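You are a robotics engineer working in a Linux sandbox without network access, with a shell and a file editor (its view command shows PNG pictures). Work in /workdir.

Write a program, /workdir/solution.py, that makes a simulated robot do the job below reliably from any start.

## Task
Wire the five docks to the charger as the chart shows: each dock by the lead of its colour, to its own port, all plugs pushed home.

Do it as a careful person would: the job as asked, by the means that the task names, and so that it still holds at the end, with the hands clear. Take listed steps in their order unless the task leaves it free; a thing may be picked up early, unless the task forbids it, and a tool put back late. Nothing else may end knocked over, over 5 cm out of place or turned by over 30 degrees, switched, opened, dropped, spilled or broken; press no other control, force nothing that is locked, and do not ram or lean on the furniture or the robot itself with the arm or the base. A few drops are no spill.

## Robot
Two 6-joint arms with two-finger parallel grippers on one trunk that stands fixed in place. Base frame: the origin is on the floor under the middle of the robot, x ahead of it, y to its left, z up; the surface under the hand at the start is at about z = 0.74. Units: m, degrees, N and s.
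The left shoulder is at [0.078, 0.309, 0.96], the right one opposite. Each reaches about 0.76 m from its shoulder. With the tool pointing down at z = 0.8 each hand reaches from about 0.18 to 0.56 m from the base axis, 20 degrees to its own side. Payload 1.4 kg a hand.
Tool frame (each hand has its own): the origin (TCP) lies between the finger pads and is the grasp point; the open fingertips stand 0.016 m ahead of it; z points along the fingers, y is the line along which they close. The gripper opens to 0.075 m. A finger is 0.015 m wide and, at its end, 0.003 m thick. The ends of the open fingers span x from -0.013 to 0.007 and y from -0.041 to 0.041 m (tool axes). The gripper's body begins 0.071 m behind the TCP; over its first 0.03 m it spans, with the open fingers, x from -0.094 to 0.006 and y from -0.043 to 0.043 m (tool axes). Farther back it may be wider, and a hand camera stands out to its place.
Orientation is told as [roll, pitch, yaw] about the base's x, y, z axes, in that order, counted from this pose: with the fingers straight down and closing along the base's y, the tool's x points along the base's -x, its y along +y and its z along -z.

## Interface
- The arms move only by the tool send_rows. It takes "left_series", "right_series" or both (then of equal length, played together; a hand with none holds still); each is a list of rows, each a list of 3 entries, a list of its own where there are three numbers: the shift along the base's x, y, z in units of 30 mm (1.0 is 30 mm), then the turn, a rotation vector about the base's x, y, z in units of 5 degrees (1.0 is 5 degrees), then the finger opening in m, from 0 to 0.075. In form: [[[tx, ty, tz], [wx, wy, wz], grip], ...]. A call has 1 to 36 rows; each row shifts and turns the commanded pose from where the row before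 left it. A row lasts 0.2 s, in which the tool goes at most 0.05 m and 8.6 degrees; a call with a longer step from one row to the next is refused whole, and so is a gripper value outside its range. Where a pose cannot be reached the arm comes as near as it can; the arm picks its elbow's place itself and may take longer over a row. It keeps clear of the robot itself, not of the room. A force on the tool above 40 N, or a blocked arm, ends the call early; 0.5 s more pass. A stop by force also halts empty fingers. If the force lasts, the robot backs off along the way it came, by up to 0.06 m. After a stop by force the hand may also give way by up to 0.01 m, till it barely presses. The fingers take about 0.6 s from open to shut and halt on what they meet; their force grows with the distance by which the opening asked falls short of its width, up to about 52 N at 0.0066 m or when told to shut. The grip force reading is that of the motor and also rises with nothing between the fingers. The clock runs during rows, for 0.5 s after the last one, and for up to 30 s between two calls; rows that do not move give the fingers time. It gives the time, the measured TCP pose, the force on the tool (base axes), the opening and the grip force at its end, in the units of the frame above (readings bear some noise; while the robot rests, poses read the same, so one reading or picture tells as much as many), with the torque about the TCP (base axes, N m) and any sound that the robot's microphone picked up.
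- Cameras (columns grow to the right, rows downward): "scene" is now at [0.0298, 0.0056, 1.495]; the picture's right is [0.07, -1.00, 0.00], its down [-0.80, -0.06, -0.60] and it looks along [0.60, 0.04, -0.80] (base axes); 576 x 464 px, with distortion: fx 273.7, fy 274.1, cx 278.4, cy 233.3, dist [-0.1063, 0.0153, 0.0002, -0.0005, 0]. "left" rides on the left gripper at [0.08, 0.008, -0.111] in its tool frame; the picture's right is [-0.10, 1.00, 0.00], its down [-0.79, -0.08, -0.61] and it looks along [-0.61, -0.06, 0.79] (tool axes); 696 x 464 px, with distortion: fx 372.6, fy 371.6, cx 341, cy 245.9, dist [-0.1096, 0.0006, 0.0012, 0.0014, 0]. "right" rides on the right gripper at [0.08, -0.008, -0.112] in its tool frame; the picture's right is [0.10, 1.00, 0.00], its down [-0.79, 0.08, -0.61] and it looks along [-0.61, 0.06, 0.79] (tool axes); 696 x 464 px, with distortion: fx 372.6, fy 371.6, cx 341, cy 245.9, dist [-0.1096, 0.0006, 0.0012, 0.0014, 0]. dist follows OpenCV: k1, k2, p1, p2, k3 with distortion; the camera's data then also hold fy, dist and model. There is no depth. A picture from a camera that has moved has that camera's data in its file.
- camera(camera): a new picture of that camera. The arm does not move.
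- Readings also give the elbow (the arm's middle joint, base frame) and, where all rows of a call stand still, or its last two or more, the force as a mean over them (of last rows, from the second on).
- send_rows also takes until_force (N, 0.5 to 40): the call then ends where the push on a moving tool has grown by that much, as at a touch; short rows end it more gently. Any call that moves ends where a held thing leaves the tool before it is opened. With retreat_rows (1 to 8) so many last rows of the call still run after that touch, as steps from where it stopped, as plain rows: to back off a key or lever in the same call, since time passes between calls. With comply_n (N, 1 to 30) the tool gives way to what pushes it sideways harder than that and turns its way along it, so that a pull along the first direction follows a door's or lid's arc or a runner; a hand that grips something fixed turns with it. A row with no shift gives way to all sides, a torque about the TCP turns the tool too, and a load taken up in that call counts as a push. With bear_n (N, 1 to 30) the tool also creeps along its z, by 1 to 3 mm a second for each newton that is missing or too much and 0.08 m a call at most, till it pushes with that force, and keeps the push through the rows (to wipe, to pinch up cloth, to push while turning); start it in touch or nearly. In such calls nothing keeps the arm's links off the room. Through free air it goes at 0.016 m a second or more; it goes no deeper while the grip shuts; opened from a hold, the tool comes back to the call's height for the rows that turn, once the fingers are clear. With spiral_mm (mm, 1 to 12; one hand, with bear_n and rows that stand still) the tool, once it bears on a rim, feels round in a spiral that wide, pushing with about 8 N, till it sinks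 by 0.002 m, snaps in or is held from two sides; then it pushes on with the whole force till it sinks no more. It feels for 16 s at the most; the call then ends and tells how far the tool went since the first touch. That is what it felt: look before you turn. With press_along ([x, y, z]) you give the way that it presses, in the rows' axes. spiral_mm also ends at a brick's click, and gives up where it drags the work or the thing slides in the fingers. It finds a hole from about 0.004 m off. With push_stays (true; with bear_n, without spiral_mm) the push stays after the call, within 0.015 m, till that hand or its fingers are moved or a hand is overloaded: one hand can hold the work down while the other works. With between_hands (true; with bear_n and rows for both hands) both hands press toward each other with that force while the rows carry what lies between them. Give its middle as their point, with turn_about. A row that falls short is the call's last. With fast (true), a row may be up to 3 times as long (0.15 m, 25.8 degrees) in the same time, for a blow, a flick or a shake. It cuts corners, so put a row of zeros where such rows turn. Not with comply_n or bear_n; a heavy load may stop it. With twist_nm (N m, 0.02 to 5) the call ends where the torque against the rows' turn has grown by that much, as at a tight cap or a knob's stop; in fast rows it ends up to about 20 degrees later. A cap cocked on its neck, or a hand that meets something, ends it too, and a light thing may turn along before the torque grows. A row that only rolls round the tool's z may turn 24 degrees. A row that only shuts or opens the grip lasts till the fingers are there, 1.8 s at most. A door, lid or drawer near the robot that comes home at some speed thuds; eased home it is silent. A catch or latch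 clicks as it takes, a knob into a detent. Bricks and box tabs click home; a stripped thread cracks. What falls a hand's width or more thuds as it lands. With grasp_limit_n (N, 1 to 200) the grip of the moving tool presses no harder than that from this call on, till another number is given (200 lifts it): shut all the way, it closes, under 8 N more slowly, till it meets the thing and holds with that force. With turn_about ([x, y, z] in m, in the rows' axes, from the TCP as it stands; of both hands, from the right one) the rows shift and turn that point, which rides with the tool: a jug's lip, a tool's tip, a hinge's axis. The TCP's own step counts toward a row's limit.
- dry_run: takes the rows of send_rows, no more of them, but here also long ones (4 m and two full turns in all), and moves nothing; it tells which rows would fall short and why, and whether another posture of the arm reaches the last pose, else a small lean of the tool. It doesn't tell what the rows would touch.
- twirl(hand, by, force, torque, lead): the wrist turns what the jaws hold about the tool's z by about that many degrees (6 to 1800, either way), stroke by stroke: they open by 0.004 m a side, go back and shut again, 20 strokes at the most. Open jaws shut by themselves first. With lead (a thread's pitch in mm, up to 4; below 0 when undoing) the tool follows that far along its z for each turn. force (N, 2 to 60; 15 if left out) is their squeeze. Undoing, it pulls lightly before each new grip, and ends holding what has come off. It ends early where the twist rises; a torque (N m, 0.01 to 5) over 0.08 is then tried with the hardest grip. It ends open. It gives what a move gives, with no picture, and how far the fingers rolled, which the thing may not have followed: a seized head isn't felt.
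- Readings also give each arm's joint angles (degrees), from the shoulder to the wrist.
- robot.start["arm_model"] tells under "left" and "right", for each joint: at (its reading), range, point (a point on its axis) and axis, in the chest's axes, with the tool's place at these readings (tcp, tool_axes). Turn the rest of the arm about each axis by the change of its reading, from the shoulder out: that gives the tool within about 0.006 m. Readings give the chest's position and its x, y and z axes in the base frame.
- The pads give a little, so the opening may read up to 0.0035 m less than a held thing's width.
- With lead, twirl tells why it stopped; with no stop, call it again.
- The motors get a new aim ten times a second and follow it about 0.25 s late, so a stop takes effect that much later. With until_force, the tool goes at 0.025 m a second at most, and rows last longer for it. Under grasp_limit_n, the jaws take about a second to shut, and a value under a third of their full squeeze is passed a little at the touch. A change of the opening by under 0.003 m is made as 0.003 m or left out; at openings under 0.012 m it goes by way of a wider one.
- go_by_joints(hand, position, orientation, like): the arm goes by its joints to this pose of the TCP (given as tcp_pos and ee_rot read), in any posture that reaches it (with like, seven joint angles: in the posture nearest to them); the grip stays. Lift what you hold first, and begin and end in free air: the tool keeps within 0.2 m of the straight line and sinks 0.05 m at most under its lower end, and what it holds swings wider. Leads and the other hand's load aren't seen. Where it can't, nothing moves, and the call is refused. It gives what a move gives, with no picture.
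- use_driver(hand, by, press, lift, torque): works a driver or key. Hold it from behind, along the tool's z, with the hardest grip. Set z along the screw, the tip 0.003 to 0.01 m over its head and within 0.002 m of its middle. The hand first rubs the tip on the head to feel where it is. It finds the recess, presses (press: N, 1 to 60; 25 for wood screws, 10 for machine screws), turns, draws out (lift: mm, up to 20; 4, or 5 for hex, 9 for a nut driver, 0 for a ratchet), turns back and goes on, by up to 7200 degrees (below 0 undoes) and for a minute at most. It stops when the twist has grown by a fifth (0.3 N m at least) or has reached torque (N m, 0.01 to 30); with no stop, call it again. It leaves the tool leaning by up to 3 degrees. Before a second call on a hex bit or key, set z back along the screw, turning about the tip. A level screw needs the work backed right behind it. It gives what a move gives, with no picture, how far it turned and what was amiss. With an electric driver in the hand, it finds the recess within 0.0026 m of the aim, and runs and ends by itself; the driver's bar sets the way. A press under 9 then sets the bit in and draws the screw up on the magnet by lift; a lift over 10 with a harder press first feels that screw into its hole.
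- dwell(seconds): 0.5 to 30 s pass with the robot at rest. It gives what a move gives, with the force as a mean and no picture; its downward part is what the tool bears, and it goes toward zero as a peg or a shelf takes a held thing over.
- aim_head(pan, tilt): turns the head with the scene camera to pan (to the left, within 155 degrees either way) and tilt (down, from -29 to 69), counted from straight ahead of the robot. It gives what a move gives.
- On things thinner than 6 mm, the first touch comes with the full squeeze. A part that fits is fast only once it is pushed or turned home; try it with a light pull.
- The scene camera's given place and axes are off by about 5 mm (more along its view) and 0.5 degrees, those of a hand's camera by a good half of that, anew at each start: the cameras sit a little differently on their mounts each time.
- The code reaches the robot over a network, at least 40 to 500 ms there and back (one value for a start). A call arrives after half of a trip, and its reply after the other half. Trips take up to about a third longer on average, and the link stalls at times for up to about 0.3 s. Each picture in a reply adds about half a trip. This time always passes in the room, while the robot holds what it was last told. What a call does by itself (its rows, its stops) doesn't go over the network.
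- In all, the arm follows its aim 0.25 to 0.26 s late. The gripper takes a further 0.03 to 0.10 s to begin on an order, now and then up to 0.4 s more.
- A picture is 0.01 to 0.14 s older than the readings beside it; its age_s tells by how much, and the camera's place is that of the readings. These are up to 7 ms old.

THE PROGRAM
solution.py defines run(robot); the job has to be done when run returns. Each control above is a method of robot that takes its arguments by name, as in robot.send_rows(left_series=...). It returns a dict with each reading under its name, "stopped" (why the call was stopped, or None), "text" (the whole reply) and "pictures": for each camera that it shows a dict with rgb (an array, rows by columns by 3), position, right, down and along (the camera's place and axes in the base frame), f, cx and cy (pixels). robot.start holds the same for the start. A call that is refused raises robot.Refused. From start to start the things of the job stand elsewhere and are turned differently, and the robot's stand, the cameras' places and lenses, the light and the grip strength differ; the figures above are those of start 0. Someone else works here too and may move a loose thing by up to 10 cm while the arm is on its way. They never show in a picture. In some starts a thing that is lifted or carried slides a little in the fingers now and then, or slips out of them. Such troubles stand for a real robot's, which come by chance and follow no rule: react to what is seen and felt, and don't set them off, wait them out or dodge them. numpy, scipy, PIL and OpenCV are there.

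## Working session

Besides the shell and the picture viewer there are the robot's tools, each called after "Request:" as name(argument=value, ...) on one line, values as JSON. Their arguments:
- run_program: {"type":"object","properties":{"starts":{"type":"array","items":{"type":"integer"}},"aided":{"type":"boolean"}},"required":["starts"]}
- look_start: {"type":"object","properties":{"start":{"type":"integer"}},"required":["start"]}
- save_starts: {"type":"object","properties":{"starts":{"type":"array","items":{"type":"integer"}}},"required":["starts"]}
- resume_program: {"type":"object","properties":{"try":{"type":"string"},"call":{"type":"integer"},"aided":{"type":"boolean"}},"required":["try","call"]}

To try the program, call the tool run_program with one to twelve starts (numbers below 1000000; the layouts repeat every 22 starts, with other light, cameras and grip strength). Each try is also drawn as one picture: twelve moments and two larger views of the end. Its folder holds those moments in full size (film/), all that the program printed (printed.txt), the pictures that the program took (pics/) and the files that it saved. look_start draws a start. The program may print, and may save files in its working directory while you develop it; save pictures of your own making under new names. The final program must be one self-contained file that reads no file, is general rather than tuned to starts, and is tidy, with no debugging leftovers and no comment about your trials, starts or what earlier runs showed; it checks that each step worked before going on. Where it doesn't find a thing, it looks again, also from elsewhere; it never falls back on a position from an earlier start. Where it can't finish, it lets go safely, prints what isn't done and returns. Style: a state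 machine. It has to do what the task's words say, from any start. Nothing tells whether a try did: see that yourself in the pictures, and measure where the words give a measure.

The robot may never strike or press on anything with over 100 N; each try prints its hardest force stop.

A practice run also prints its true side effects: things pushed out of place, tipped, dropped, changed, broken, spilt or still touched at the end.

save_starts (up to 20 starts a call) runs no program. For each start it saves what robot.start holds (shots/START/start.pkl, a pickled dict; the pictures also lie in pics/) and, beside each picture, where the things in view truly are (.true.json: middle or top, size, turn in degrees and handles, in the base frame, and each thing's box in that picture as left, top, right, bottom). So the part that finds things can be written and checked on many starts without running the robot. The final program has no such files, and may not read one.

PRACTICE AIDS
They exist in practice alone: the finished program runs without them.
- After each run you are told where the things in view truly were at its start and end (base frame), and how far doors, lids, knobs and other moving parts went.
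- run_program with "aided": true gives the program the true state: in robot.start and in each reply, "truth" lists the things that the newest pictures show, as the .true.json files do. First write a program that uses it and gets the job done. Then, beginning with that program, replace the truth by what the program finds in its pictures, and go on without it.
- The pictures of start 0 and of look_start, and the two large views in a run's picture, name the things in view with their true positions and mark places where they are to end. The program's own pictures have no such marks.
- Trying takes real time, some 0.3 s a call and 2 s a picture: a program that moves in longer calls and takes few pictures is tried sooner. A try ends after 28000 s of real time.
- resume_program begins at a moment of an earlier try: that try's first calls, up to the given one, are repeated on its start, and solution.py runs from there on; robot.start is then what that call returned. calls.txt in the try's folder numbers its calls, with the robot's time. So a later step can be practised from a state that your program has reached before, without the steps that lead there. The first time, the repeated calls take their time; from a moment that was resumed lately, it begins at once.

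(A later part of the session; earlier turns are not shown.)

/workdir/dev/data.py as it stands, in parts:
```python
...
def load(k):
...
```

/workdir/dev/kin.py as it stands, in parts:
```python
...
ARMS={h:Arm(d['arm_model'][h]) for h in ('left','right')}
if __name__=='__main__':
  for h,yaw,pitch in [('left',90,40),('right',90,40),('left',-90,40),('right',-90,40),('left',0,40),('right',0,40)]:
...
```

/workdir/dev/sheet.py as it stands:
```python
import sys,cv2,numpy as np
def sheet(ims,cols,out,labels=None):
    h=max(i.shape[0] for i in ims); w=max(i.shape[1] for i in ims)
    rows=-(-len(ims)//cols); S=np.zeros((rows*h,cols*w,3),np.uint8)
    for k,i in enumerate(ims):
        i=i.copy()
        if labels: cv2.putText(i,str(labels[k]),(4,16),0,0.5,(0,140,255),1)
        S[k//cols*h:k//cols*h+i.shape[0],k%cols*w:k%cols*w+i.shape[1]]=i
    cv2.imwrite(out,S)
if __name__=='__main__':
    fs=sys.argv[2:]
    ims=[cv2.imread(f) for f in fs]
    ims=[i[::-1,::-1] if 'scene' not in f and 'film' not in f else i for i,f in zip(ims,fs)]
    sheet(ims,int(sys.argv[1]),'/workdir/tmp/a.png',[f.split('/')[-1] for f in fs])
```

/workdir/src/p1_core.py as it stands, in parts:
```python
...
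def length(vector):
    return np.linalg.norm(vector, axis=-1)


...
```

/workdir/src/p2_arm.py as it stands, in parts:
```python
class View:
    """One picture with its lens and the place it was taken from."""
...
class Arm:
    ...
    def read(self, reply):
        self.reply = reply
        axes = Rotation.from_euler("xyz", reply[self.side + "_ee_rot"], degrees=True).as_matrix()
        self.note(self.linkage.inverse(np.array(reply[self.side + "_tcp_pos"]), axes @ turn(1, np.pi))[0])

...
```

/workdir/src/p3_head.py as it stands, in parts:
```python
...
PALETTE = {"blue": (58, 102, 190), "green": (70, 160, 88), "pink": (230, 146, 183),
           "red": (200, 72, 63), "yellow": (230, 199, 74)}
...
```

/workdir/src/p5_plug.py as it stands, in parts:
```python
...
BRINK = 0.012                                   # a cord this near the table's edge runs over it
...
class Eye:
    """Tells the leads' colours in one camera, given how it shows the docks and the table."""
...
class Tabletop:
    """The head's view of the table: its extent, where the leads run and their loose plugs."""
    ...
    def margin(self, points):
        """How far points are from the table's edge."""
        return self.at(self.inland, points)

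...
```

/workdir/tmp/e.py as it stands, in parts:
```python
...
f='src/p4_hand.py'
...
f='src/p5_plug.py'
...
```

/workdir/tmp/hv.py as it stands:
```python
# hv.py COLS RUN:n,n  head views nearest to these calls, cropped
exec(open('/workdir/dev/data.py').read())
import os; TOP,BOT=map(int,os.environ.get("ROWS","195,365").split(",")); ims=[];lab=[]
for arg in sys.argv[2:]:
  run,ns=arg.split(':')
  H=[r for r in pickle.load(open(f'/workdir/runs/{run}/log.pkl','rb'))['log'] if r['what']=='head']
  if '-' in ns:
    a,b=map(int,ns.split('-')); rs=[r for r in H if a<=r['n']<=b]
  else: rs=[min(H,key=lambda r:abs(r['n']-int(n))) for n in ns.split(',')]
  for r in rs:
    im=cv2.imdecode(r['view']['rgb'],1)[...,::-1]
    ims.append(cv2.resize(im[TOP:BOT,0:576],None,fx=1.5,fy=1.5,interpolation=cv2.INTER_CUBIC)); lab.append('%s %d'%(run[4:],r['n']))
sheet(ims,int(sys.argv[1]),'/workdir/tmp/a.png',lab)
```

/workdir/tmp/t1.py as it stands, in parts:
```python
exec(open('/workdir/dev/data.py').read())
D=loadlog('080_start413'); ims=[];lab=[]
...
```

Request:
run_program(starts=[415,413,402,410,408,416,404,418], aided=true)

```text
start 415: the program ran to its end; ended at 1424 s after 557 calls; force stops 1, the hardest at 40 N; side effects: none; picture: runs/081_start415/film.png
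truly, at the start (base frame, m): blue lead middle [0.427, 0.0, 0.744]; blue flat plug middle [0.435, 0.243, 0.745], turned -10.0 degrees; blue small plug middle [0.445, -0.245, 0.745], turned -175.0 degrees; green lead middle [0.335, -0.087, 0.742]; green flat plug middle [0.335, 0.159, 0.745], turned 0.0 degrees; green small plug middle [0.335, -0.331, 0.745], turned -180.0 degrees; pink lead middle [0.53, -0.045, 0.742]; pink flat plug middle [0.54, 0.2, 0.745], turned -2.0 degrees; pink small plug middle [0.519, -0.291, 0.745], turned 178.0 degrees; yellow lead middle [0.404, 0.081, 0.742]; yellow flat plug middle [0.416, 0.326, 0.745], turned -3.0 degrees; yellow small plug middle [0.393, -0.165, 0.745], turned 177.0 degrees; red lead middle [0.447, -0.068, 0.745]; red flat plug middle [0.415, 0.174, 0.748], turned 5.0 degrees; red small plug middle [0.467, -0.307, 0.745], turned 175.0 degrees; cordless flosser middle [0.533, 0.29, 0.881], turned -90.0 degrees
truly, at the end (base frame, m): blue lead middle [0.425, 0.193, 0.755]; blue flat plug middle [0.551, 0.032, 0.773], turned -90.0 degrees; blue small plug middle [0.471, 0.38, 0.774], turned -89.0 degrees; green lead middle [0.396, 0.157, 0.759]; green flat plug middle [0.551, 0.067, 0.774], turned -90.0 degrees; green small plug middle [0.47, 0.29, 0.774], turned -90.0 degrees; pink lead middle [0.455, -0.198, 0.755]; pink flat plug middle [0.55, -0.042, 0.774], turned -86.0 degrees; pink small plug middle [0.551, -0.251, 0.774], turned -87.0 degrees; yellow lead middle [0.441, -0.191, 0.755]; yellow flat plug middle [0.551, -0.005, 0.774], turned -89.0 degrees; yellow small plug middle [0.471, -0.39, 0.774], turned -91.0 degrees; red lead middle [0.458, -0.273, 0.753]; red flat plug middle [0.551, -0.077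, 0.774], turned -90.0 degrees; red small plug middle [0.47, -0.479, 0.774], turned -92.0 degrees; cordless nail buffer middle [0.533, -0.48, 0.861], turned -90.0 degrees
chart: the blue lead joins dock 1 and port 2, from the left
chart: the green lead joins dock 2 and port 1, from the left
chart: the pink lead joins dock 3 and port 4, from the left
chart: the red lead joins dock 5 and port 5, from the left
chart: the yellow lead joins dock 4 and port 3, from the left
the red lead's dock plug is home
the red lead's dock plug is in, to be looked at
the yellow lead's dock plug is home
the pink lead's dock plug is home
the yellow lead's charger plug is home
the pink lead's charger plug is home
the blue lead's dock plug is home
the blue lead's charger plug is home
the green lead's dock plug is home
the green lead's charger plug is home
the red lead's charger plug is home

start 413: the program ran to its end; ended at 1092 s after 435 calls; force stops 0; side effects: charge blue lead a on the floor; charge blue lead b on the floor; picture: runs/081_start413/film.png
truly, at the start (base frame, m): blue lead middle [0.39, -0.038, 0.745]; blue flat plug middle [0.496, 0.161, 0.745], turned -39.0 degrees; blue small plug middle [0.395, -0.272, 0.745], turned -170.0 degrees; green lead middle [0.298, -0.006, 0.742]; green flat plug middle [0.293, 0.24, 0.745], turned 1.0 degrees; green small plug middle [0.303, -0.25, 0.745], turned -179.0 degrees; pink lead middle [0.429, 0.06, 0.742]; pink flat plug middle [0.422, 0.305, 0.745], turned 2.0 degrees; pink small plug middle [0.44, -0.186, 0.745], turned -178.0 degrees; yellow lead middle [0.33, 0.118, 0.742]; yellow flat plug middle [0.327, 0.364, 0.745], turned 1.0 degrees; yellow small plug middle [0.333, -0.128, 0.745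], turned -179.0 degrees; red lead middle [0.365, 0.089, 0.742]; red flat plug middle [0.362, 0.335, 0.745], turned 1.0 degrees; red small plug middle [0.368, -0.156, 0.745], turned -179.0 degrees; cordless flosser middle [0.483, 0.39, 0.881], turned -90.0 degrees
truly, at the end (base frame, m): green lead middle [0.28, 0.451, 0.742]; green flat plug middle [0.315, 0.685, 0.745], turned -19.0 degrees; green small plug middle [0.29, 0.21, 0.745], turned 179.0 degrees; pink lead middle [0.38, -0.045, 0.761]; pink flat plug middle [0.501, 0.059, 0.774], turned -90.0 degrees; pink small plug middle [0.501, -0.15, 0.774], turned -90.0 degrees; yellow lead middle [0.318, -0.111, 0.747]; yellow flat plug middle [0.327, 0.129, 0.745], turned -8.0 degrees; yellow small plug middle [0.421, -0.29, 0.774], turned -90.0 degrees; red lead middle [0.401, -0.175, 0.767]; red flat plug middle [0.501, 0.023, 0.774], turned -90.0 degrees; red small plug middle [0.42, -0.38, 0.774], turned -91.0 degrees; cordless toothbrush middle [0.483, 0.48, 0.883], turned -90.0 degrees; cordless flosser middle [0.483, 0.39, 0.881], turned -90.0 degrees; cordless nail buffer middle [0.483, -0.38, 0.861], turned -90.0 degrees; cordless foot file middle [0.483, -0.29, 0.86], turned -90.0 degrees
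chart: the blue lead joins dock 1 and port 2, from the left
chart: the green lead joins dock 2 and port 1, from the left
chart: the pink lead joins dock 3 and port 4, from the left
chart: the red lead joins dock 5 and port 5, from the left
chart: the yellow lead joins dock 4 and port 3, from the left
the yellow lead's dock plug is home
the pink lead's dock plug is home
the red lead's dock plug is home
the pink lead's dock plug is in, to be looked at
align: the pink lead's charger plug is not in the hand as it should be
the pink lead's charger plug is not home
the red lead's charger plug is home
the pink lead's charger plug is home

start 402: the program ran to its end; ended at 288 s after 139 calls; force stops 0; side effects: none; picture: runs/081_start402/film.png
truly, at the start (base frame, m): blue lead middle [0.431, -0.095, 0.742]; blue flat plug middle [0.485, 0.142, 0.745], turned -10.0 degrees; blue small plug middle [0.38, -0.334, 0.745], turned 168.0 degrees; green lead middle [0.273, 0.021, 0.742]; green flat plug middle [0.276, 0.266, 0.745], turned -1.0 degrees; green small plug middle [0.27, -0.224, 0.745], turned 179.0 degrees; pink lead middle [0.503, 0.057, 0.742]; pink flat plug middle [0.559, 0.295, 0.745], turned -15.0 degrees; pink small plug middle [0.472, -0.187, 0.745], turned 176.0 degrees; yellow lead middle [0.317, 0.089, 0.742]; yellow flat plug middle [0.295, 0.334, 0.745], turned 5.0 degrees; yellow small plug middle [0.339, -0.157, 0.745], turned -175.0 degrees; red lead middle [0.433, -0.002, 0.744]; red flat plug middle [0.474, 0.234, 0.745], turned -11.0 degrees; red small plug middle [0.415, -0.243, 0.747], turned 173.0 degrees; cordless face brush middle [0.563, -0.2, 0.865], turned -90.0 degrees
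truly, at the end (base frame, m): blue lead middle [0.431, -0.095, 0.742]; blue flat plug middle [0.485, 0.143, 0.745], turned -14.0 degrees; blue small plug middle [0.381, -0.335, 0.745], turned 165.0 degrees; green lead middle [0.273, 0.021, 0.742]; green flat plug middle [0.276, 0.266, 0.745], turned -1.0 degrees; green small plug middle [0.27, -0.224, 0.745], turned 179.0 degrees; pink lead middle [0.452, -0.018, 0.749]; pink flat plug middle [0.53, 0.208, 0.745], turned -18.0 degrees; pink small plug middle [0.501, -0.2, 0.774], turned -90.0 degrees; yellow lead middle [0.317, 0.089, 0.742]; yellow flat plug middle [0.295, 0.334, 0.745], turned 5.0 degrees; yellow small plug middle [0.339, -0.157, 0.745], turned -175.0 degrees; red lead middle [0.339, -0.246, 0.75]; red flat plug middle [0.383, -0.011, 0.745], turned -19.0 degrees; red small plug middle [0.42, -0.43, 0.774], turned -90.0 degrees; cordless flosser middle [0.483, 0.34, 0.881], turned -90.0 degrees
chart: the blue lead joins dock 1 and port 2, from the left
chart: the green lead joins dock 2 and port 1, from the left
chart: the pink lead joins dock 3 and port 4, from the left
chart: the red lead joins dock 5 and port 5, from the left
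chart: the yellow lead joins dock 4 and port 3, from the left
the red lead's dock plug is home
the pink lead's dock plug is home

start 410: the program ran to its end; ended at 1066 s after 470 calls; force stops 0; side effects: charge blue lead b on the floor; charge blue lead a is still touched; picture: runs/081_start410/film.png
truly, at the start (base frame, m): blue lead middle [0.442, -0.039, 0.743]; blue flat plug middle [0.439, 0.2, 0.745], turned 1.0 degrees; blue small plug middle [0.374, -0.25, 0.75], turned 132.0 degrees; green lead middle [0.337, -0.176, 0.742]; green flat plug middle [0.345, 0.069, 0.745], turned -2.0 degrees; green small plug middle [0.329, -0.421, 0.745], turned 178.0 degrees; pink lead middle [0.5, -0.11, 0.742]; pink flat plug middle [0.492, 0.136, 0.745], turned 2.0 degrees; pink small plug middle [0.508, -0.356, 0.745], turned -178.0 degrees; yellow lead middle [0.367, -0.05, 0.742]; yellow flat plug middle [0.369, 0.196, 0.745], turned 0.0 degrees; yellow small plug middle [0.364, -0.297, 0.745], turned 179.0 degrees; red lead middle [0.426, -0.163, 0.742]; red flat plug middle [0.403, 0.077, 0.745], turned 2.0 degrees; red small plug middle [0.441, -0.403, 0.745], turned 179.0 degrees; cordless face brush middle [0.613, -0.3, 0.865], turned -90.0 degrees
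truly, at the end (base frame, m): blue lead middle [0.234, 0.194, 0.045]; blue small plug middle [0.307, 0.411, 0.005], turned -2.0 degrees; green lead middle [0.35, 0.24, 0.743]; green flat plug middle [0.354, 0.482, 0.745], turned -1.0 degrees; green small plug middle [0.333, 0.006, 0.749], turned 157.0 degrees; pink lead middle [0.43, -0.2, 0.752]; pink flat plug middle [0.551, -0.091, 0.774], turned -90.0 degrees; pink small plug middle [0.551, -0.3, 0.774], turned -90.0 degrees; yellow lead middle [0.45, -0.241, 0.758]; yellow flat plug middle [0.551, -0.055, 0.774], turned -89.0 degrees; yellow small plug middle [0.471, -0.44, 0.774], turned -91.0 degrees; red lead middle [0.452, -0.323, 0.76]; red flat plug middle [0.551, -0.127, 0.775], turned -90.0 degrees; red small plug middle [0.47, -0.529, 0.774], turned -92.0 degrees; cordless foot file middle [0.533, -0.44, 0.86], turned -90.0 degrees; cordless nail buffer middle [0.533, -0.53, 0.861], turned -90.0 degrees
chart: the blue lead joins dock 1 and port 2, from the left
chart: the green lead joins dock 2 and port 1, from the left
chart: the pink lead joins dock 3 and port 4, from the left
chart: the red lead joins dock 5 and port 5, from the left
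chart: the yellow lead joins dock 4 and port 3, from the left
the red lead's dock plug is home
the red lead's dock plug is in, to be looked at
the pink lead's dock plug is home
the yellow lead's dock plug is home
tug: no piece of the cord of the blue lead's charger plug can be taken
tug: no piece of the cord of the blue lead's charger plug can be taken
tug: no piece of the cord of the blue lead's charger plug can be taken
tug: no piece of the cord of the blue lead's charger plug can be taken
the pink lead's charger plug is home
the yellow lead's charger plug is home
the red lead's charger plug is home

start 408: the program ran to its end; ended at 787 s after 335 calls; force stops 0; side effects: none; picture: runs/081_start408/film.png
truly, at the start (base frame, m): blue lead middle [0.388, 0.178, 0.742]; blue flat plug middle [0.376, 0.424, 0.745], turned 3.0 degrees; blue small plug middle [0.4, -0.068, 0.745], turned -177.0 degrees; green lead middle [0.29, 0.14, 0.742]; green flat plug middle [0.281, 0.386, 0.745], turned 2.0 degrees; green small plug middle [0.298, -0.105, 0.745], turned -178.0 degrees; pink lead middle [0.45, 0.103, 0.742]; pink flat plug middle [0.445, 0.349, 0.745], turned 1.0 degrees; pink small plug middle [0.454, -0.143, 0.745], turned -179.0 degrees; yellow lead middle [0.333, 0.181, 0.742]; yellow flat plug middle [0.33, 0.427, 0.745], turned 1.0 degrees; yellow small plug middle [0.338, -0.066, 0.745], turned -179.0 degrees; red lead middle [0.371, 0.011, 0.742]; red flat plug middle [0.358, 0.257, 0.745], turned 3.0 degrees; red small plug middle [0.382, -0.234, 0.745], turned -177.0 degrees; cordless flosser middle [0.483, 0.44, 0.881], turned -90.0 degrees
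truly, at the end (base frame, m): blue lead middle [0.32, 0.409, 0.743]; blue flat plug middle [0.371, 0.631, 0.745], turned -38.0 degrees; blue small plug middle [0.362, 0.171, 0.745], turned -164.0 degrees; green lead middle [0.281, 0.366, 0.742]; green flat plug middle [0.325, 0.597, 0.745], turned -30.0 degrees; green small plug middle [0.293, 0.124, 0.745], turned -176.0 degrees; pink lead middle [0.38, -0.009, 0.756]; pink flat plug middle [0.501, 0.109, 0.774], turned -90.0 degrees; pink small plug middle [0.501, -0.1, 0.774], turned -90.0 degrees; yellow lead middle [0.331, 0.181, 0.742]; yellow flat plug middle [0.33, 0.427, 0.745], turned 1.0 degrees; yellow small plug middle [0.341, -0.065, 0.746], turned -174.0 degrees; red lead middle [0.336, -0.145, 0.749]; red flat plug middle [0.356, 0.096, 0.745], turned -8.0 degrees; red small plug middle [0.42, -0.33, 0.774], turned -90.0 degrees; cordless toothbrush middle [0.483, 0.53, 0.883], turned -90.0 degrees
chart: the blue lead joins dock 1 and port 2, from the left
chart: the green lead joins dock 2 and port 1, from the left
chart: the pink lead joins dock 3 and port 4, from the left
chart: the red lead joins dock 5 and port 5, from the left
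chart: the yellow lead joins dock 4 and port 3, from the left
the red lead's dock plug is home
the pink lead's dock plug is home
the pink lead's dock plug is in, to be looked at
the pink lead's charger plug is home

start 416: the program ran to its end; ended at 882 s after 388 calls; force stops 0; side effects: none; picture: runs/081_start416/film.png
truly, at the start (base frame, m): blue lead middle [0.433, 0.131, 0.742]; blue flat plug middle [0.426, 0.377, 0.745], turned 2.0 degrees; blue small plug middle [0.44, -0.115, 0.745], turned -178.0 degrees; green lead middle [0.336, 0.055, 0.743]; green flat plug middle [0.328, 0.301, 0.746], turned 2.0 degrees; green small plug middle [0.336, -0.19, 0.745], turned 178.0 degrees; pink lead middle [0.516, 0.023, 0.742]; pink flat plug middle [0.57, 0.263, 0.745], turned -13.0 degrees; pink small plug middle [0.462, -0.217, 0.745], turned 167.0 degrees; yellow lead middle [0.373, 0.047, 0.742]; yellow flat plug middle [0.383, 0.29, 0.745], turned 5.0 degrees; yellow small plug middle [0.369, -0.198, 0.745], turned 178.0 degrees; red lead middle [0.359, 0.143, 0.743]; red flat plug middle [0.328, 0.385, 0.745], turned 8.0 degrees; red small plug middle [0.4, -0.097, 0.745], turned -168.0 degrees; cordless flosser middle [0.533, 0.39, 0.881], turned -90.0 degrees
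truly, at the end (base frame, m): blue lead middle [0.388, 0.375, 0.742]; blue flat plug middle [0.414, 0.598, 0.745], turned -39.0 degrees; blue small plug middle [0.45, 0.141, 0.745], turned -161.0 degrees; green lead middle [0.341, 0.452, 0.742]; green flat plug middle [0.37, 0.688, 0.745], turned -18.0 degrees; green small plug middle [0.351, 0.211, 0.745], turned 179.0 degrees; pink lead middle [0.49, 0.033, 0.748]; pink flat plug middle [0.57, 0.256, 0.745], turned -31.0 degrees; pink small plug middle [0.551, -0.15, 0.774], turned -90.0 degrees; yellow lead middle [0.443, -0.09, 0.755]; yellow flat plug middle [0.551, 0.095, 0.774], turned -90.0 degrees; yellow small plug middle [0.471, -0.29, 0.774], turned -91.0 degrees; red lead middle [0.383, -0.19, 0.748]; red flat plug middle [0.384, 0.054, 0.745], turned 0.0 degrees; red small plug middle [0.47, -0.379, 0.774], turned -91.0 degrees; cordless toothbrush middle [0.533, 0.48, 0.883], turned -90.0 degrees
chart: the blue lead joins dock 1 and port 2, from the left
chart: the green lead joins dock 2 and port 1, from the left
chart: the pink lead joins dock 3 and port 4, from the left
chart: the red lead joins dock 5 and port 5, from the left
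chart: the yellow lead joins dock 4 and port 3, from the left
the red lead's dock plug is home
the yellow lead's dock plug is home
the yellow lead's dock plug is in, to be looked at
align: the pink lead's dock plug does not come to its socket
the pink lead's dock plug is not home
the pink lead's dock plug is home
the yellow lead's charger plug is home

start 404: the program ran to its end; ended at 2614 s after 1148 calls; force stops 0; side effects: none; picture: runs/081_start404/film.png
truly, at the start (base frame, m): blue lead middle [0.406, 0.112, 0.742]; blue flat plug middle [0.403, 0.358, 0.745], turned 1.0 degrees; blue small plug middle [0.409, -0.135, 0.745], turned -179.0 degrees; green lead middle [0.32, 0.006, 0.742]; green flat plug middle [0.265, 0.243, 0.745], turned 23.0 degrees; green small plug middle [0.35, -0.235, 0.745], turned -172.0 degrees; pink lead middle [0.462, 0.104, 0.742]; pink flat plug middle [0.465, 0.35, 0.745], turned -1.0 degrees; pink small plug middle [0.459, -0.142, 0.745], turned 179.0 degrees; yellow lead middle [0.319, 0.126, 0.743]; yellow flat plug middle [0.3, 0.368, 0.745], turned 11.0 degrees; yellow small plug middle [0.324, -0.118, 0.745], turned -180.0 degrees; red lead middle [0.362, 0.105, 0.742]; red flat plug middle [0.364, 0.351, 0.745], turned 0.0 degrees; red small plug middle [0.361, -0.14, 0.745], turned 180.0 degrees; cordless flosser middle [0.483, 0.44, 0.881], turned -90.0 degrees
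truly, at the end (base frame, m): blue lead middle [0.376, 0.342, 0.756]; blue flat plug middle [0.501, 0.181, 0.774], turned -90.0 degrees; blue small plug middle [0.421, 0.53, 0.774], turned -89.0 degrees; green lead middle [0.337, 0.104, 0.752]; green flat plug middle [0.402, 0.294, 0.75], turned -26.0 degrees; green small plug middle [0.342, -0.071, 0.748], turned -21.0 degrees; pink lead middle [0.379, 0.006, 0.752]; pink flat plug middle [0.501, 0.109, 0.774], turned -90.0 degrees; pink small plug middle [0.501, -0.1, 0.774], turned -90.0 degrees; yellow lead middle [0.392, -0.042, 0.755]; yellow flat plug middle [0.501, 0.145, 0.774], turned -89.0 degrees; yellow small plug middle [0.421, -0.239, 0.774], turned -91.0 degrees; red lead middle [0.395, -0.126, 0.76]; red flat plug middle [0.5, 0.072, 0.774], turned -86.0 degrees; red small plug middle [0.42, -0.329, 0.774], turned -92.0 degrees; cordless toothbrush middle [0.483, 0.53, 0.883], turned -90.0 degrees
chart: the blue lead joins dock 1 and port 2, from the left
chart: the green lead joins dock 2 and port 1, from the left
chart: the pink lead joins dock 3 and port 4, from the left
chart: the red lead joins dock 5 and port 5, from the left
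chart: the yellow lead joins dock 4 and port 3, from the left
the red lead's dock plug is home
the pink lead's dock plug is home
grasp: something is in the fingers' way at the red lead's charger plug
the yellow lead's dock plug is home
the red lead's charger plug is home
the pink lead's charger plug is home
grasp: something is in the fingers' way at the blue lead's charger plug
the yellow lead's charger plug is home
the blue lead's dock plug is home
the blue lead's charger plug is home
the green lead's dock plug is home
align: the green lead's dock plug is not in the hand as it should be
the green lead's dock plug is not home
grasp: the green lead's dock plug does not lie where it was seen
grasp: the green lead's dock plug does not lie where it was seen
tug: the left hand finds no clear way
grasp: the green lead's dock plug does not lie where it was seen
grasp: the green lead's dock plug does not lie where it was seen
grasp: the green lead's dock plug does not lie where it was seen
grasp: the green lead's dock plug does not lie where it was seen
grasp: the fingers closed to 0.0103 m on the green lead's charger plug
grasp: the fingers closed to 0.0103 m on the green lead's charger plug
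grasp: the fingers closed to 0.0103 m on the green lead's charger plug
grasp: the green lead's dock plug does not lie where it was seen
grasp: the green lead's dock plug does not lie where it was seen
tug: the fingers closed to 0.0 m on the cord of the green lead's dock plug
grasp: the green lead's dock plug does not lie where it was seen
grasp: the green lead's dock plug does not lie where it was seen
grasp: the fingers closed to 0.0152 m on the green lead's dock plug
grasp: the green lead's dock plug does not lie where it was seen
grasp: the fingers closed to 0.0103 m on the green lead's dock plug
grasp: the green lead's charger plug does not lie where it was seen
grasp: the green lead's charger plug does not lie where it was seen
tug: the fingers closed to 0.0 m on the cord of the green lead's charger plug
grasp: the fingers closed to 0.0118 m on the green lead's charger plug
not done: the green lead's charger plug, the green lead's dock plug

start 418: the program ran to its end; ended at 744 s after 297 calls; force stops 0; side effects: none; picture: runs/081_start418/film.png
truly, at the start (base frame, m): blue lead middle [0.449, -0.026, 0.743]; blue flat plug middle [0.45, 0.218, 0.745], turned -1.0 degrees; blue small plug middle [0.456, -0.27, 0.746], turned -178.0 degrees; green lead middle [0.451, -0.186, 0.744]; green flat plug middle [0.519, 0.048, 0.746], turned -17.0 degrees; green small plug middle [0.393, -0.422, 0.745], turned 166.0 degrees; pink lead middle [0.514, -0.037, 0.742]; pink flat plug middle [0.516, 0.209, 0.745], turned 0.0 degrees; pink small plug middle [0.511, -0.283, 0.745], turned 180.0 degrees; yellow lead middle [0.332, -0.012, 0.742]; yellow flat plug middle [0.344, 0.234, 0.745], turned -3.0 degrees; yellow small plug middle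 [0.32, -0.258, 0.745], turned 177.0 degrees; red lead middle [0.389, -0.079, 0.742]; red flat plug middle [0.402, 0.167, 0.745], turned -3.0 degrees; red small plug middle [0.377, -0.323, 0.745], turned 177.0 degrees; cordless toothbrush middle [0.533, 0.38, 0.883], turned -90.0 degrees
truly, at the end (base frame, m): blue lead middle [0.337, 0.308, 0.743]; blue flat plug middle [0.42, 0.509, 0.746], turned -59.0 degrees; blue small plug middle [0.366, 0.07, 0.745], turned -166.0 degrees; green lead middle [0.402, 0.314, 0.742]; green flat plug middle [0.356, 0.546, 0.745], turned 6.0 degrees; green small plug middle [0.39, 0.093, 0.745], turned 148.0 degrees; pink lead middle [0.431, -0.133, 0.754]; pink flat plug middle [0.551, -0.041, 0.774], turned -90.0 degrees; pink small plug middle [0.551, -0.25, 0.774], turned -90.0 degrees; yellow lead middle [0.439, -0.19, 0.757]; yellow flat plug middle [0.551, -0.005, 0.774], turned -89.0 degrees; yellow small plug middle [0.471, -0.389, 0.774], turned -92.0 degrees; red lead middle [0.453, -0.273, 0.759]; red flat plug middle [0.551, -0.077, 0.773], turned -90.0 degrees; red small plug middle [0.47, -0.48, 0.774], turned -92.0 degrees; cordless nail buffer middle [0.533, -0.48, 0.861], turned -90.0 degrees
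chart: the blue lead joins dock 1 and port 2, from the left
chart: the green lead joins dock 2 and port 1, from the left
chart: the pink lead joins dock 3 and port 4, from the left
chart: the red lead joins dock 5 and port 5, from the left
chart: the yellow lead joins dock 4 and port 3, from the left
the red lead's dock plug is home
the red lead's dock plug is in, to be looked at
the yellow lead's dock plug is home
the pink lead's dock plug is home
the yellow lead's charger plug is home
the pink lead's charger plug is home
the red lead's charger plug is home
```

```bash
cd /workdir; python3 dev/brief.py 081_start413 145 330 | cut -c1-260; echo;  python3 dev/brief.py 081_start410 85 250 | cut -c1-260; echo; python3 dev/brief.py 081_start404 440 600 | cut -c1-360; grep -h "HIGH" runs/081*/say.txt
```

```text
 THROW Pf
Pf #147 at [0.42 0.283] yaw 89 w 16.1 THROWN (array([0.208 , 0.0023, 0.77]), np.float64(2.077894406041682))
Rs #160 at [0.364 -0.155] yaw -89 w 12.1 FLANKED PINNED
Gf #162 at [0.293 0.243] yaw 91 w 16.1 grip left 0 stage [0.315 0.69] 75 tow low 0.01 0.0159
Rs #177 at [0.364 -0.155] yaw -89 w 12.2 FLANKED PINNED
Bf #179 at [0.493 0.169] yaw 49 w 16.4 tug#182 piece [0.448 0.115] left 0 to [0.405 0.03]
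Rs #194 at [0.364 -0.155] yaw -89 w 12.3 PINNED
Bf #196 at [0.443 0.091] yaw 41 w 16.1 grip left 0 stage [0.36 0.6] 45 tow low 0.01 0.0159
Rs #211 at [0.364 -0.155] yaw -89 w 12.3 grip left 28 stage [0.405 -0.18] -30 low 0.01 0.0116
Rs #224 at [0.406 -0.182] yaw -32 w 11.9 grip right 43 low 0.02 0.0119 align#235 [1.8 0.8] [-0 0.4] push *snap
Pf #248 notseen x4 true [0.207, 0.148, 0.683] search#257 notseen x2 true [0.207, 0.148, 0.683]
Pf #263 notseen x4 true [0.207, 0.148, 0.683] search#272 unplug#272 *pop hoist#281 *thud, thud HIGH [0.42 -0.15 1.29] yaw 0 align#285 [0 0.4] push *snap inspect#294 Rs 0.02 0.5 Ys 0.02 0.5 Ps 0.02 0.6 
Pf #300 at [0.369 -0.133] yaw 4 w 14.5 ttilt -2 h18 tug#302 piece [0.278 -0.11] left 0 to [0.405 0.06] land [-1.9 -2.6 2.5] fixed
Pf #316 at [0.355 -0.012] yaw -104 w 14.3 ttilt -2 h18 FLANKED grip left -12 flip stage [0.39 0] 90 ROLL on its side 90 low 0.01 0.01
Pf #328 at [0.359 0.002] yaw 118 w 17.4 ttilt 2 h20 FLANKED


Rf #86 at [0.411 -0.12] yaw 84 w 16.2 *thud THROWN (array([0.243 , -0.3804, 0.77]), np.float64(1.473580137023447))
Rf #99 notseen x2 true [0.263, -0.502, 0.448] search#103 unplug#103 *pop hoist#113 HIGH [0.48 -0.18 1.28] yaw -45 align#117 [-4.1 1.5] [1.2 1.4] [0.8 0.5] push *snap inspect#132 Rs 0.02 0.9 
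Ys #136 at [0.323 -0.341] yaw -91 w 13.0 FLANKED grip right 0 stage [0.375 -0.36] -60 low 0.01 0.0124
Ys #148 at [0.374 -0.356] yaw -65 w 12.9 ttilt -3 h14 FLANKED PINNED
Ps #150 at [0.507 -0.356] yaw -88 w 12.7 grip right 28 roll18 stage [0.435 -0.36] -60 low 0.01 0.0124
Ps #162 at [0.437 -0.361] yaw -36 w 12.7 ttilt -3 h14 grip right 43 low 0.04 0.012 align#172 [-0.1 0.1] push *snap
Ys #182 at [0.374 -0.358] yaw -68 w 13.0 ttilt -3 h14 FLANKED grip right 15 stage [0.435 -0.36] -60 low 0.01 0.0124
Ys #194 at [0.439 -0.354] yaw -57 w 12.1 ttilt -3 h13 FLANKED grip right 15 stage [0.36 -0.42] -75 low 0.01 0.012
Ys #206 at [0.361 -0.418] yaw -75 w 12.1 ttilt -2 grip right 43 low 0.05 0.012 align#216 [0 -0.4] push *snap
Gf #226 at [0.325 0.015] yaw 92 w 16.3 grip left -12 flip stage [0.36 0.48] 90 tow land [-1.3 0.5 2.5] fixed low 0.01 0.016
Bf #241 notseen x2 true [0.108, 0.027, 0.146] search#245 notseen x6 true [0.108, 0.027, 0.146]


Bs #446 at [0.382 0.171] yaw -78 w 12.2 ttilt -2 grip left 43 low 0.05 0.0122 align#456 [-5 -3.2] [0.3 0.3] push *snap
Bf #471 at [0.346 0.645] yaw 9 w 16.6 grip left 43 low 0.05 0.016 align#482 [0.3 0.1] [0.1 0.6] push *snap
Gs #495 at [0.34 0.083] yaw -96 w 12.4 COVERED FLANKED tug#497 piece [0.346 0.147] left 0 to [0.33 0.24]
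Gs #509 at [0.322 0.164] yaw -129 w 12.2 grip left 0 stage [0.33 0.15] -75 low 0.01 0.0122
Gs #521 at [0.325 0.138] yaw -105 w 12.2 grip left 43 low 0.04 0.0122 align#531 [-4.3 2.1] [1 -0] push *snap THROW Gf
Gf #544 at [0.315 0.588] yaw 134 w 12.0 h17 ROLL on its side 90 THROWN (array([0.208 , 0.2913, 0.77]), np.float64(1.2976031003983024))
Gf #557 notseen x2 true [0.246, 0.421, 0.44] search#561 unplug#561 *pop hoist#569 HIGH [0.42 0.3 1.28] yaw 45 align#573 !! SETBACK Gs is not in the hand as it should be recover#576 inspect#582 Rs 0.02 0.8 Ys 0.02 0.8 Ps 0.02 0.9 Rf 0.01 0.4 Pf 0.02 -0.6 Yf 0.01 -0.1 Bf 0.01 0.1 Gs 1.03 inf OUT Gs 0.88 inf OUT Bs 0.02 1.0 
Gs #599 at [0.391 0.363] yaw -3 w 12.4 ttilt -20 h26
    HIGH [0.42 0.3  1.28] yaw 45
    HIGH [ 0.42 -0.09  1.28] yaw 0
    HIGH [ 0.48 -0.18  1.28] yaw -45
    HIGH [ 0.42 -0.15  1.29] yaw 0
    HIGH [ 0.51 -0.15  1.28] yaw -45
    HIGH [ 0.45 -0.18  1.28] yaw -45
    HIGH [ 0.53 -0.15  1.28] yaw -45
```

```bash
cd /workdir && ROWS=200,390 python3 tmp/hv.py 2 081_start410:85,98,135,181,225,240 081_start413:159,247
```

```text
(no output)
```

View /workdir/tmp/a.png

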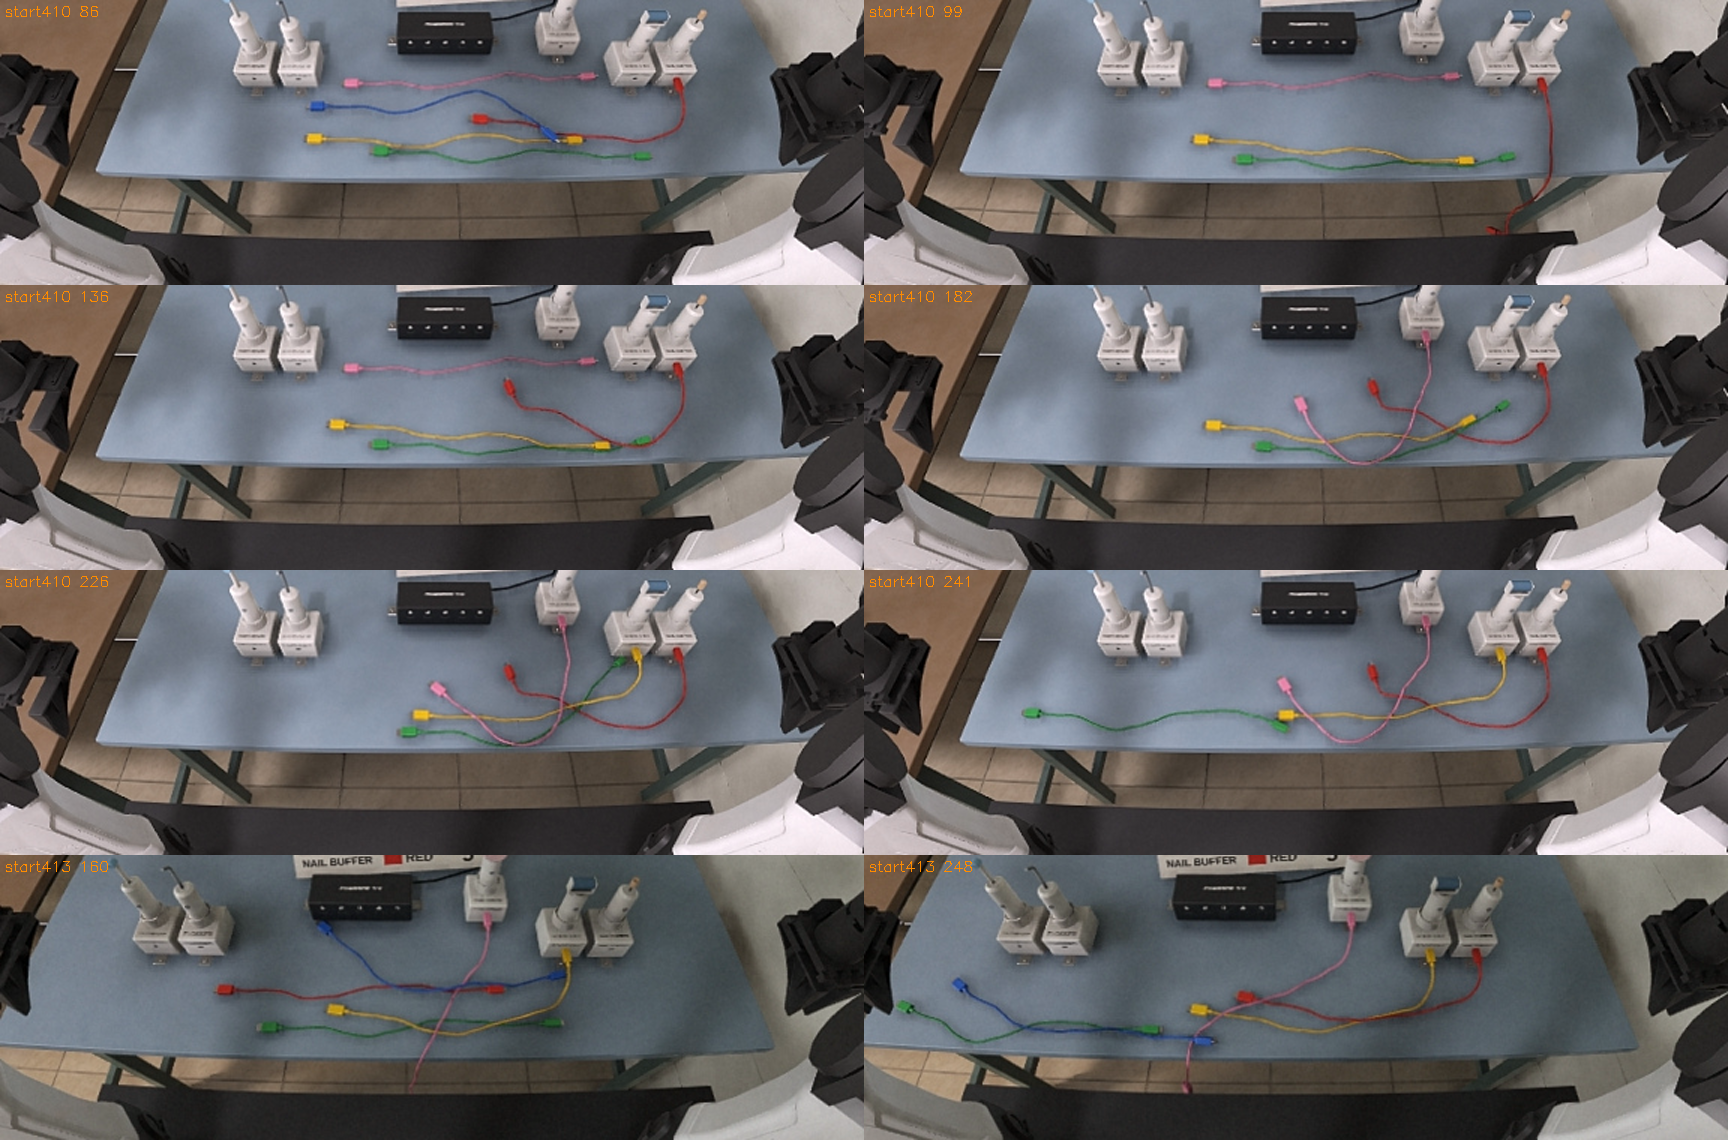

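```bash
cd /workdir && ls runs/*/log.pkl | wc -l; cat > tmp/t2.py <<'EOF'
exec(open('/workdir/dev/data.py').read())
from multiprocessing import Pool
def job(f):
    run=f.split('/')[-2]; out=[]
    try:
        D=pickle.load(open(f,'rb'))
        if 'eyes' not in D or 'colours' in D['eyes']['head']: return out
        eye=Eye.__new__(Eye); eye.__dict__.update(D['eyes']['head'])
        for r in D['log']:
            if r['what']!='head' or 'all' not in r: continue
            v=View.__new__(View); v.__dict__.update(r['view']); v.rgb=cv2.imdecode(v.rgb,1)
            T=Tabletop(v,eye,r['boxes'])
            for k,name in enumerate(PALETTE):
                cord=T.cord(k); m=T.margin(cord)
                if not len(cord) or m.min()>=BRINK: continue
                rim=cord[m<0.03]; zs=[r['all'][f'{name} {kind} plug']['centre'][2] for kind in('flat','small') if f'{name} {kind} plug' in r['all']]
                out.append((run,r['n'],name,round(float(m.min()),3),round(float(length(np.ptp(rim,axis=0))),3),[round(float(T.margin(p.centre)),2) for p in T.plugs[k]],zs,cord[m.argmin()][:2].round(2).tolist()))
    except Exception as e: print(run,repr(e))
    return out
if __name__=='__main__':
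    fs=[f for f in sorted(glob.glob('/workdir/runs/*/log.pkl')) if int(f.split('/')[-2][:3])>=60]
    print(len(fs))
    with Pool(os.cpu_count()) as p: R=sum(p.map(job,fs,1),[])
    pickle.dump(R,open('/workdir/tmp/brink.pkl','wb')); print(len(R))
EOF
nproc; OMP_NUM_THREADS=1 timeout 570 python3 tmp/t2.py | tail -8
```

```text
99
2
45
143
```

```bash
cd /workdir && python3 - <<'EOF'
exec(open('/workdir/dev/data.py').read())
D=pickle.load(open('/workdir/runs/081_start404/log.pkl','rb'))
rs=[r for r in D['log'] if 556<=r['n']<=602 and r['what'] in('head','hold','low','top')]
print([(r['n'],r['what']) for r in rs])
ims=[cv2.resize(cv2.imdecode(r['view']['rgb'],1)[...,::-1],(522,348)) for r in rs if r['n'] not in (559,)]
sheet(ims[:9],3,'/workdir/tmp/a.png',[str(r['n']) for r in rs if r['n'] not in (559,)][:9])
EOF
sed -n '/#561/,/#582/p' runs/081_start404/say.txt | tail -22 | cut -c1-160
```

```text
[(557, 'head'), (559, 'top'), (561, 'top'), (573, 'hold'), (576, 'hold'), (599, 'head'), (601, 'top')]
-- search #561 t=1233 Gf
-- unplug #561 t=1233 Gf
    land [ 0.2  0.5 -0.3] 
HEARD pop
-- hoist #569 t=1249 Gs
    HIGH [0.42 0.3  1.28] yaw 45
-- carry #571 t=1257 Gs
    hold #573 0.32 [10.5  0.1  4.1] lp 45 tilt -2 true 0
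-- align #573 t=1262 Gs
    hold #576 0.43 [10.7  0.4  4.2] lp 44 tilt 0 true 2
!! SETBACK the green lead's dock plug is not in the hand as it should be
-- recover #576 t=1267 Gs
-- choose #581 t=1277 Gs
-- inspect #582 t=1280 Gs
```

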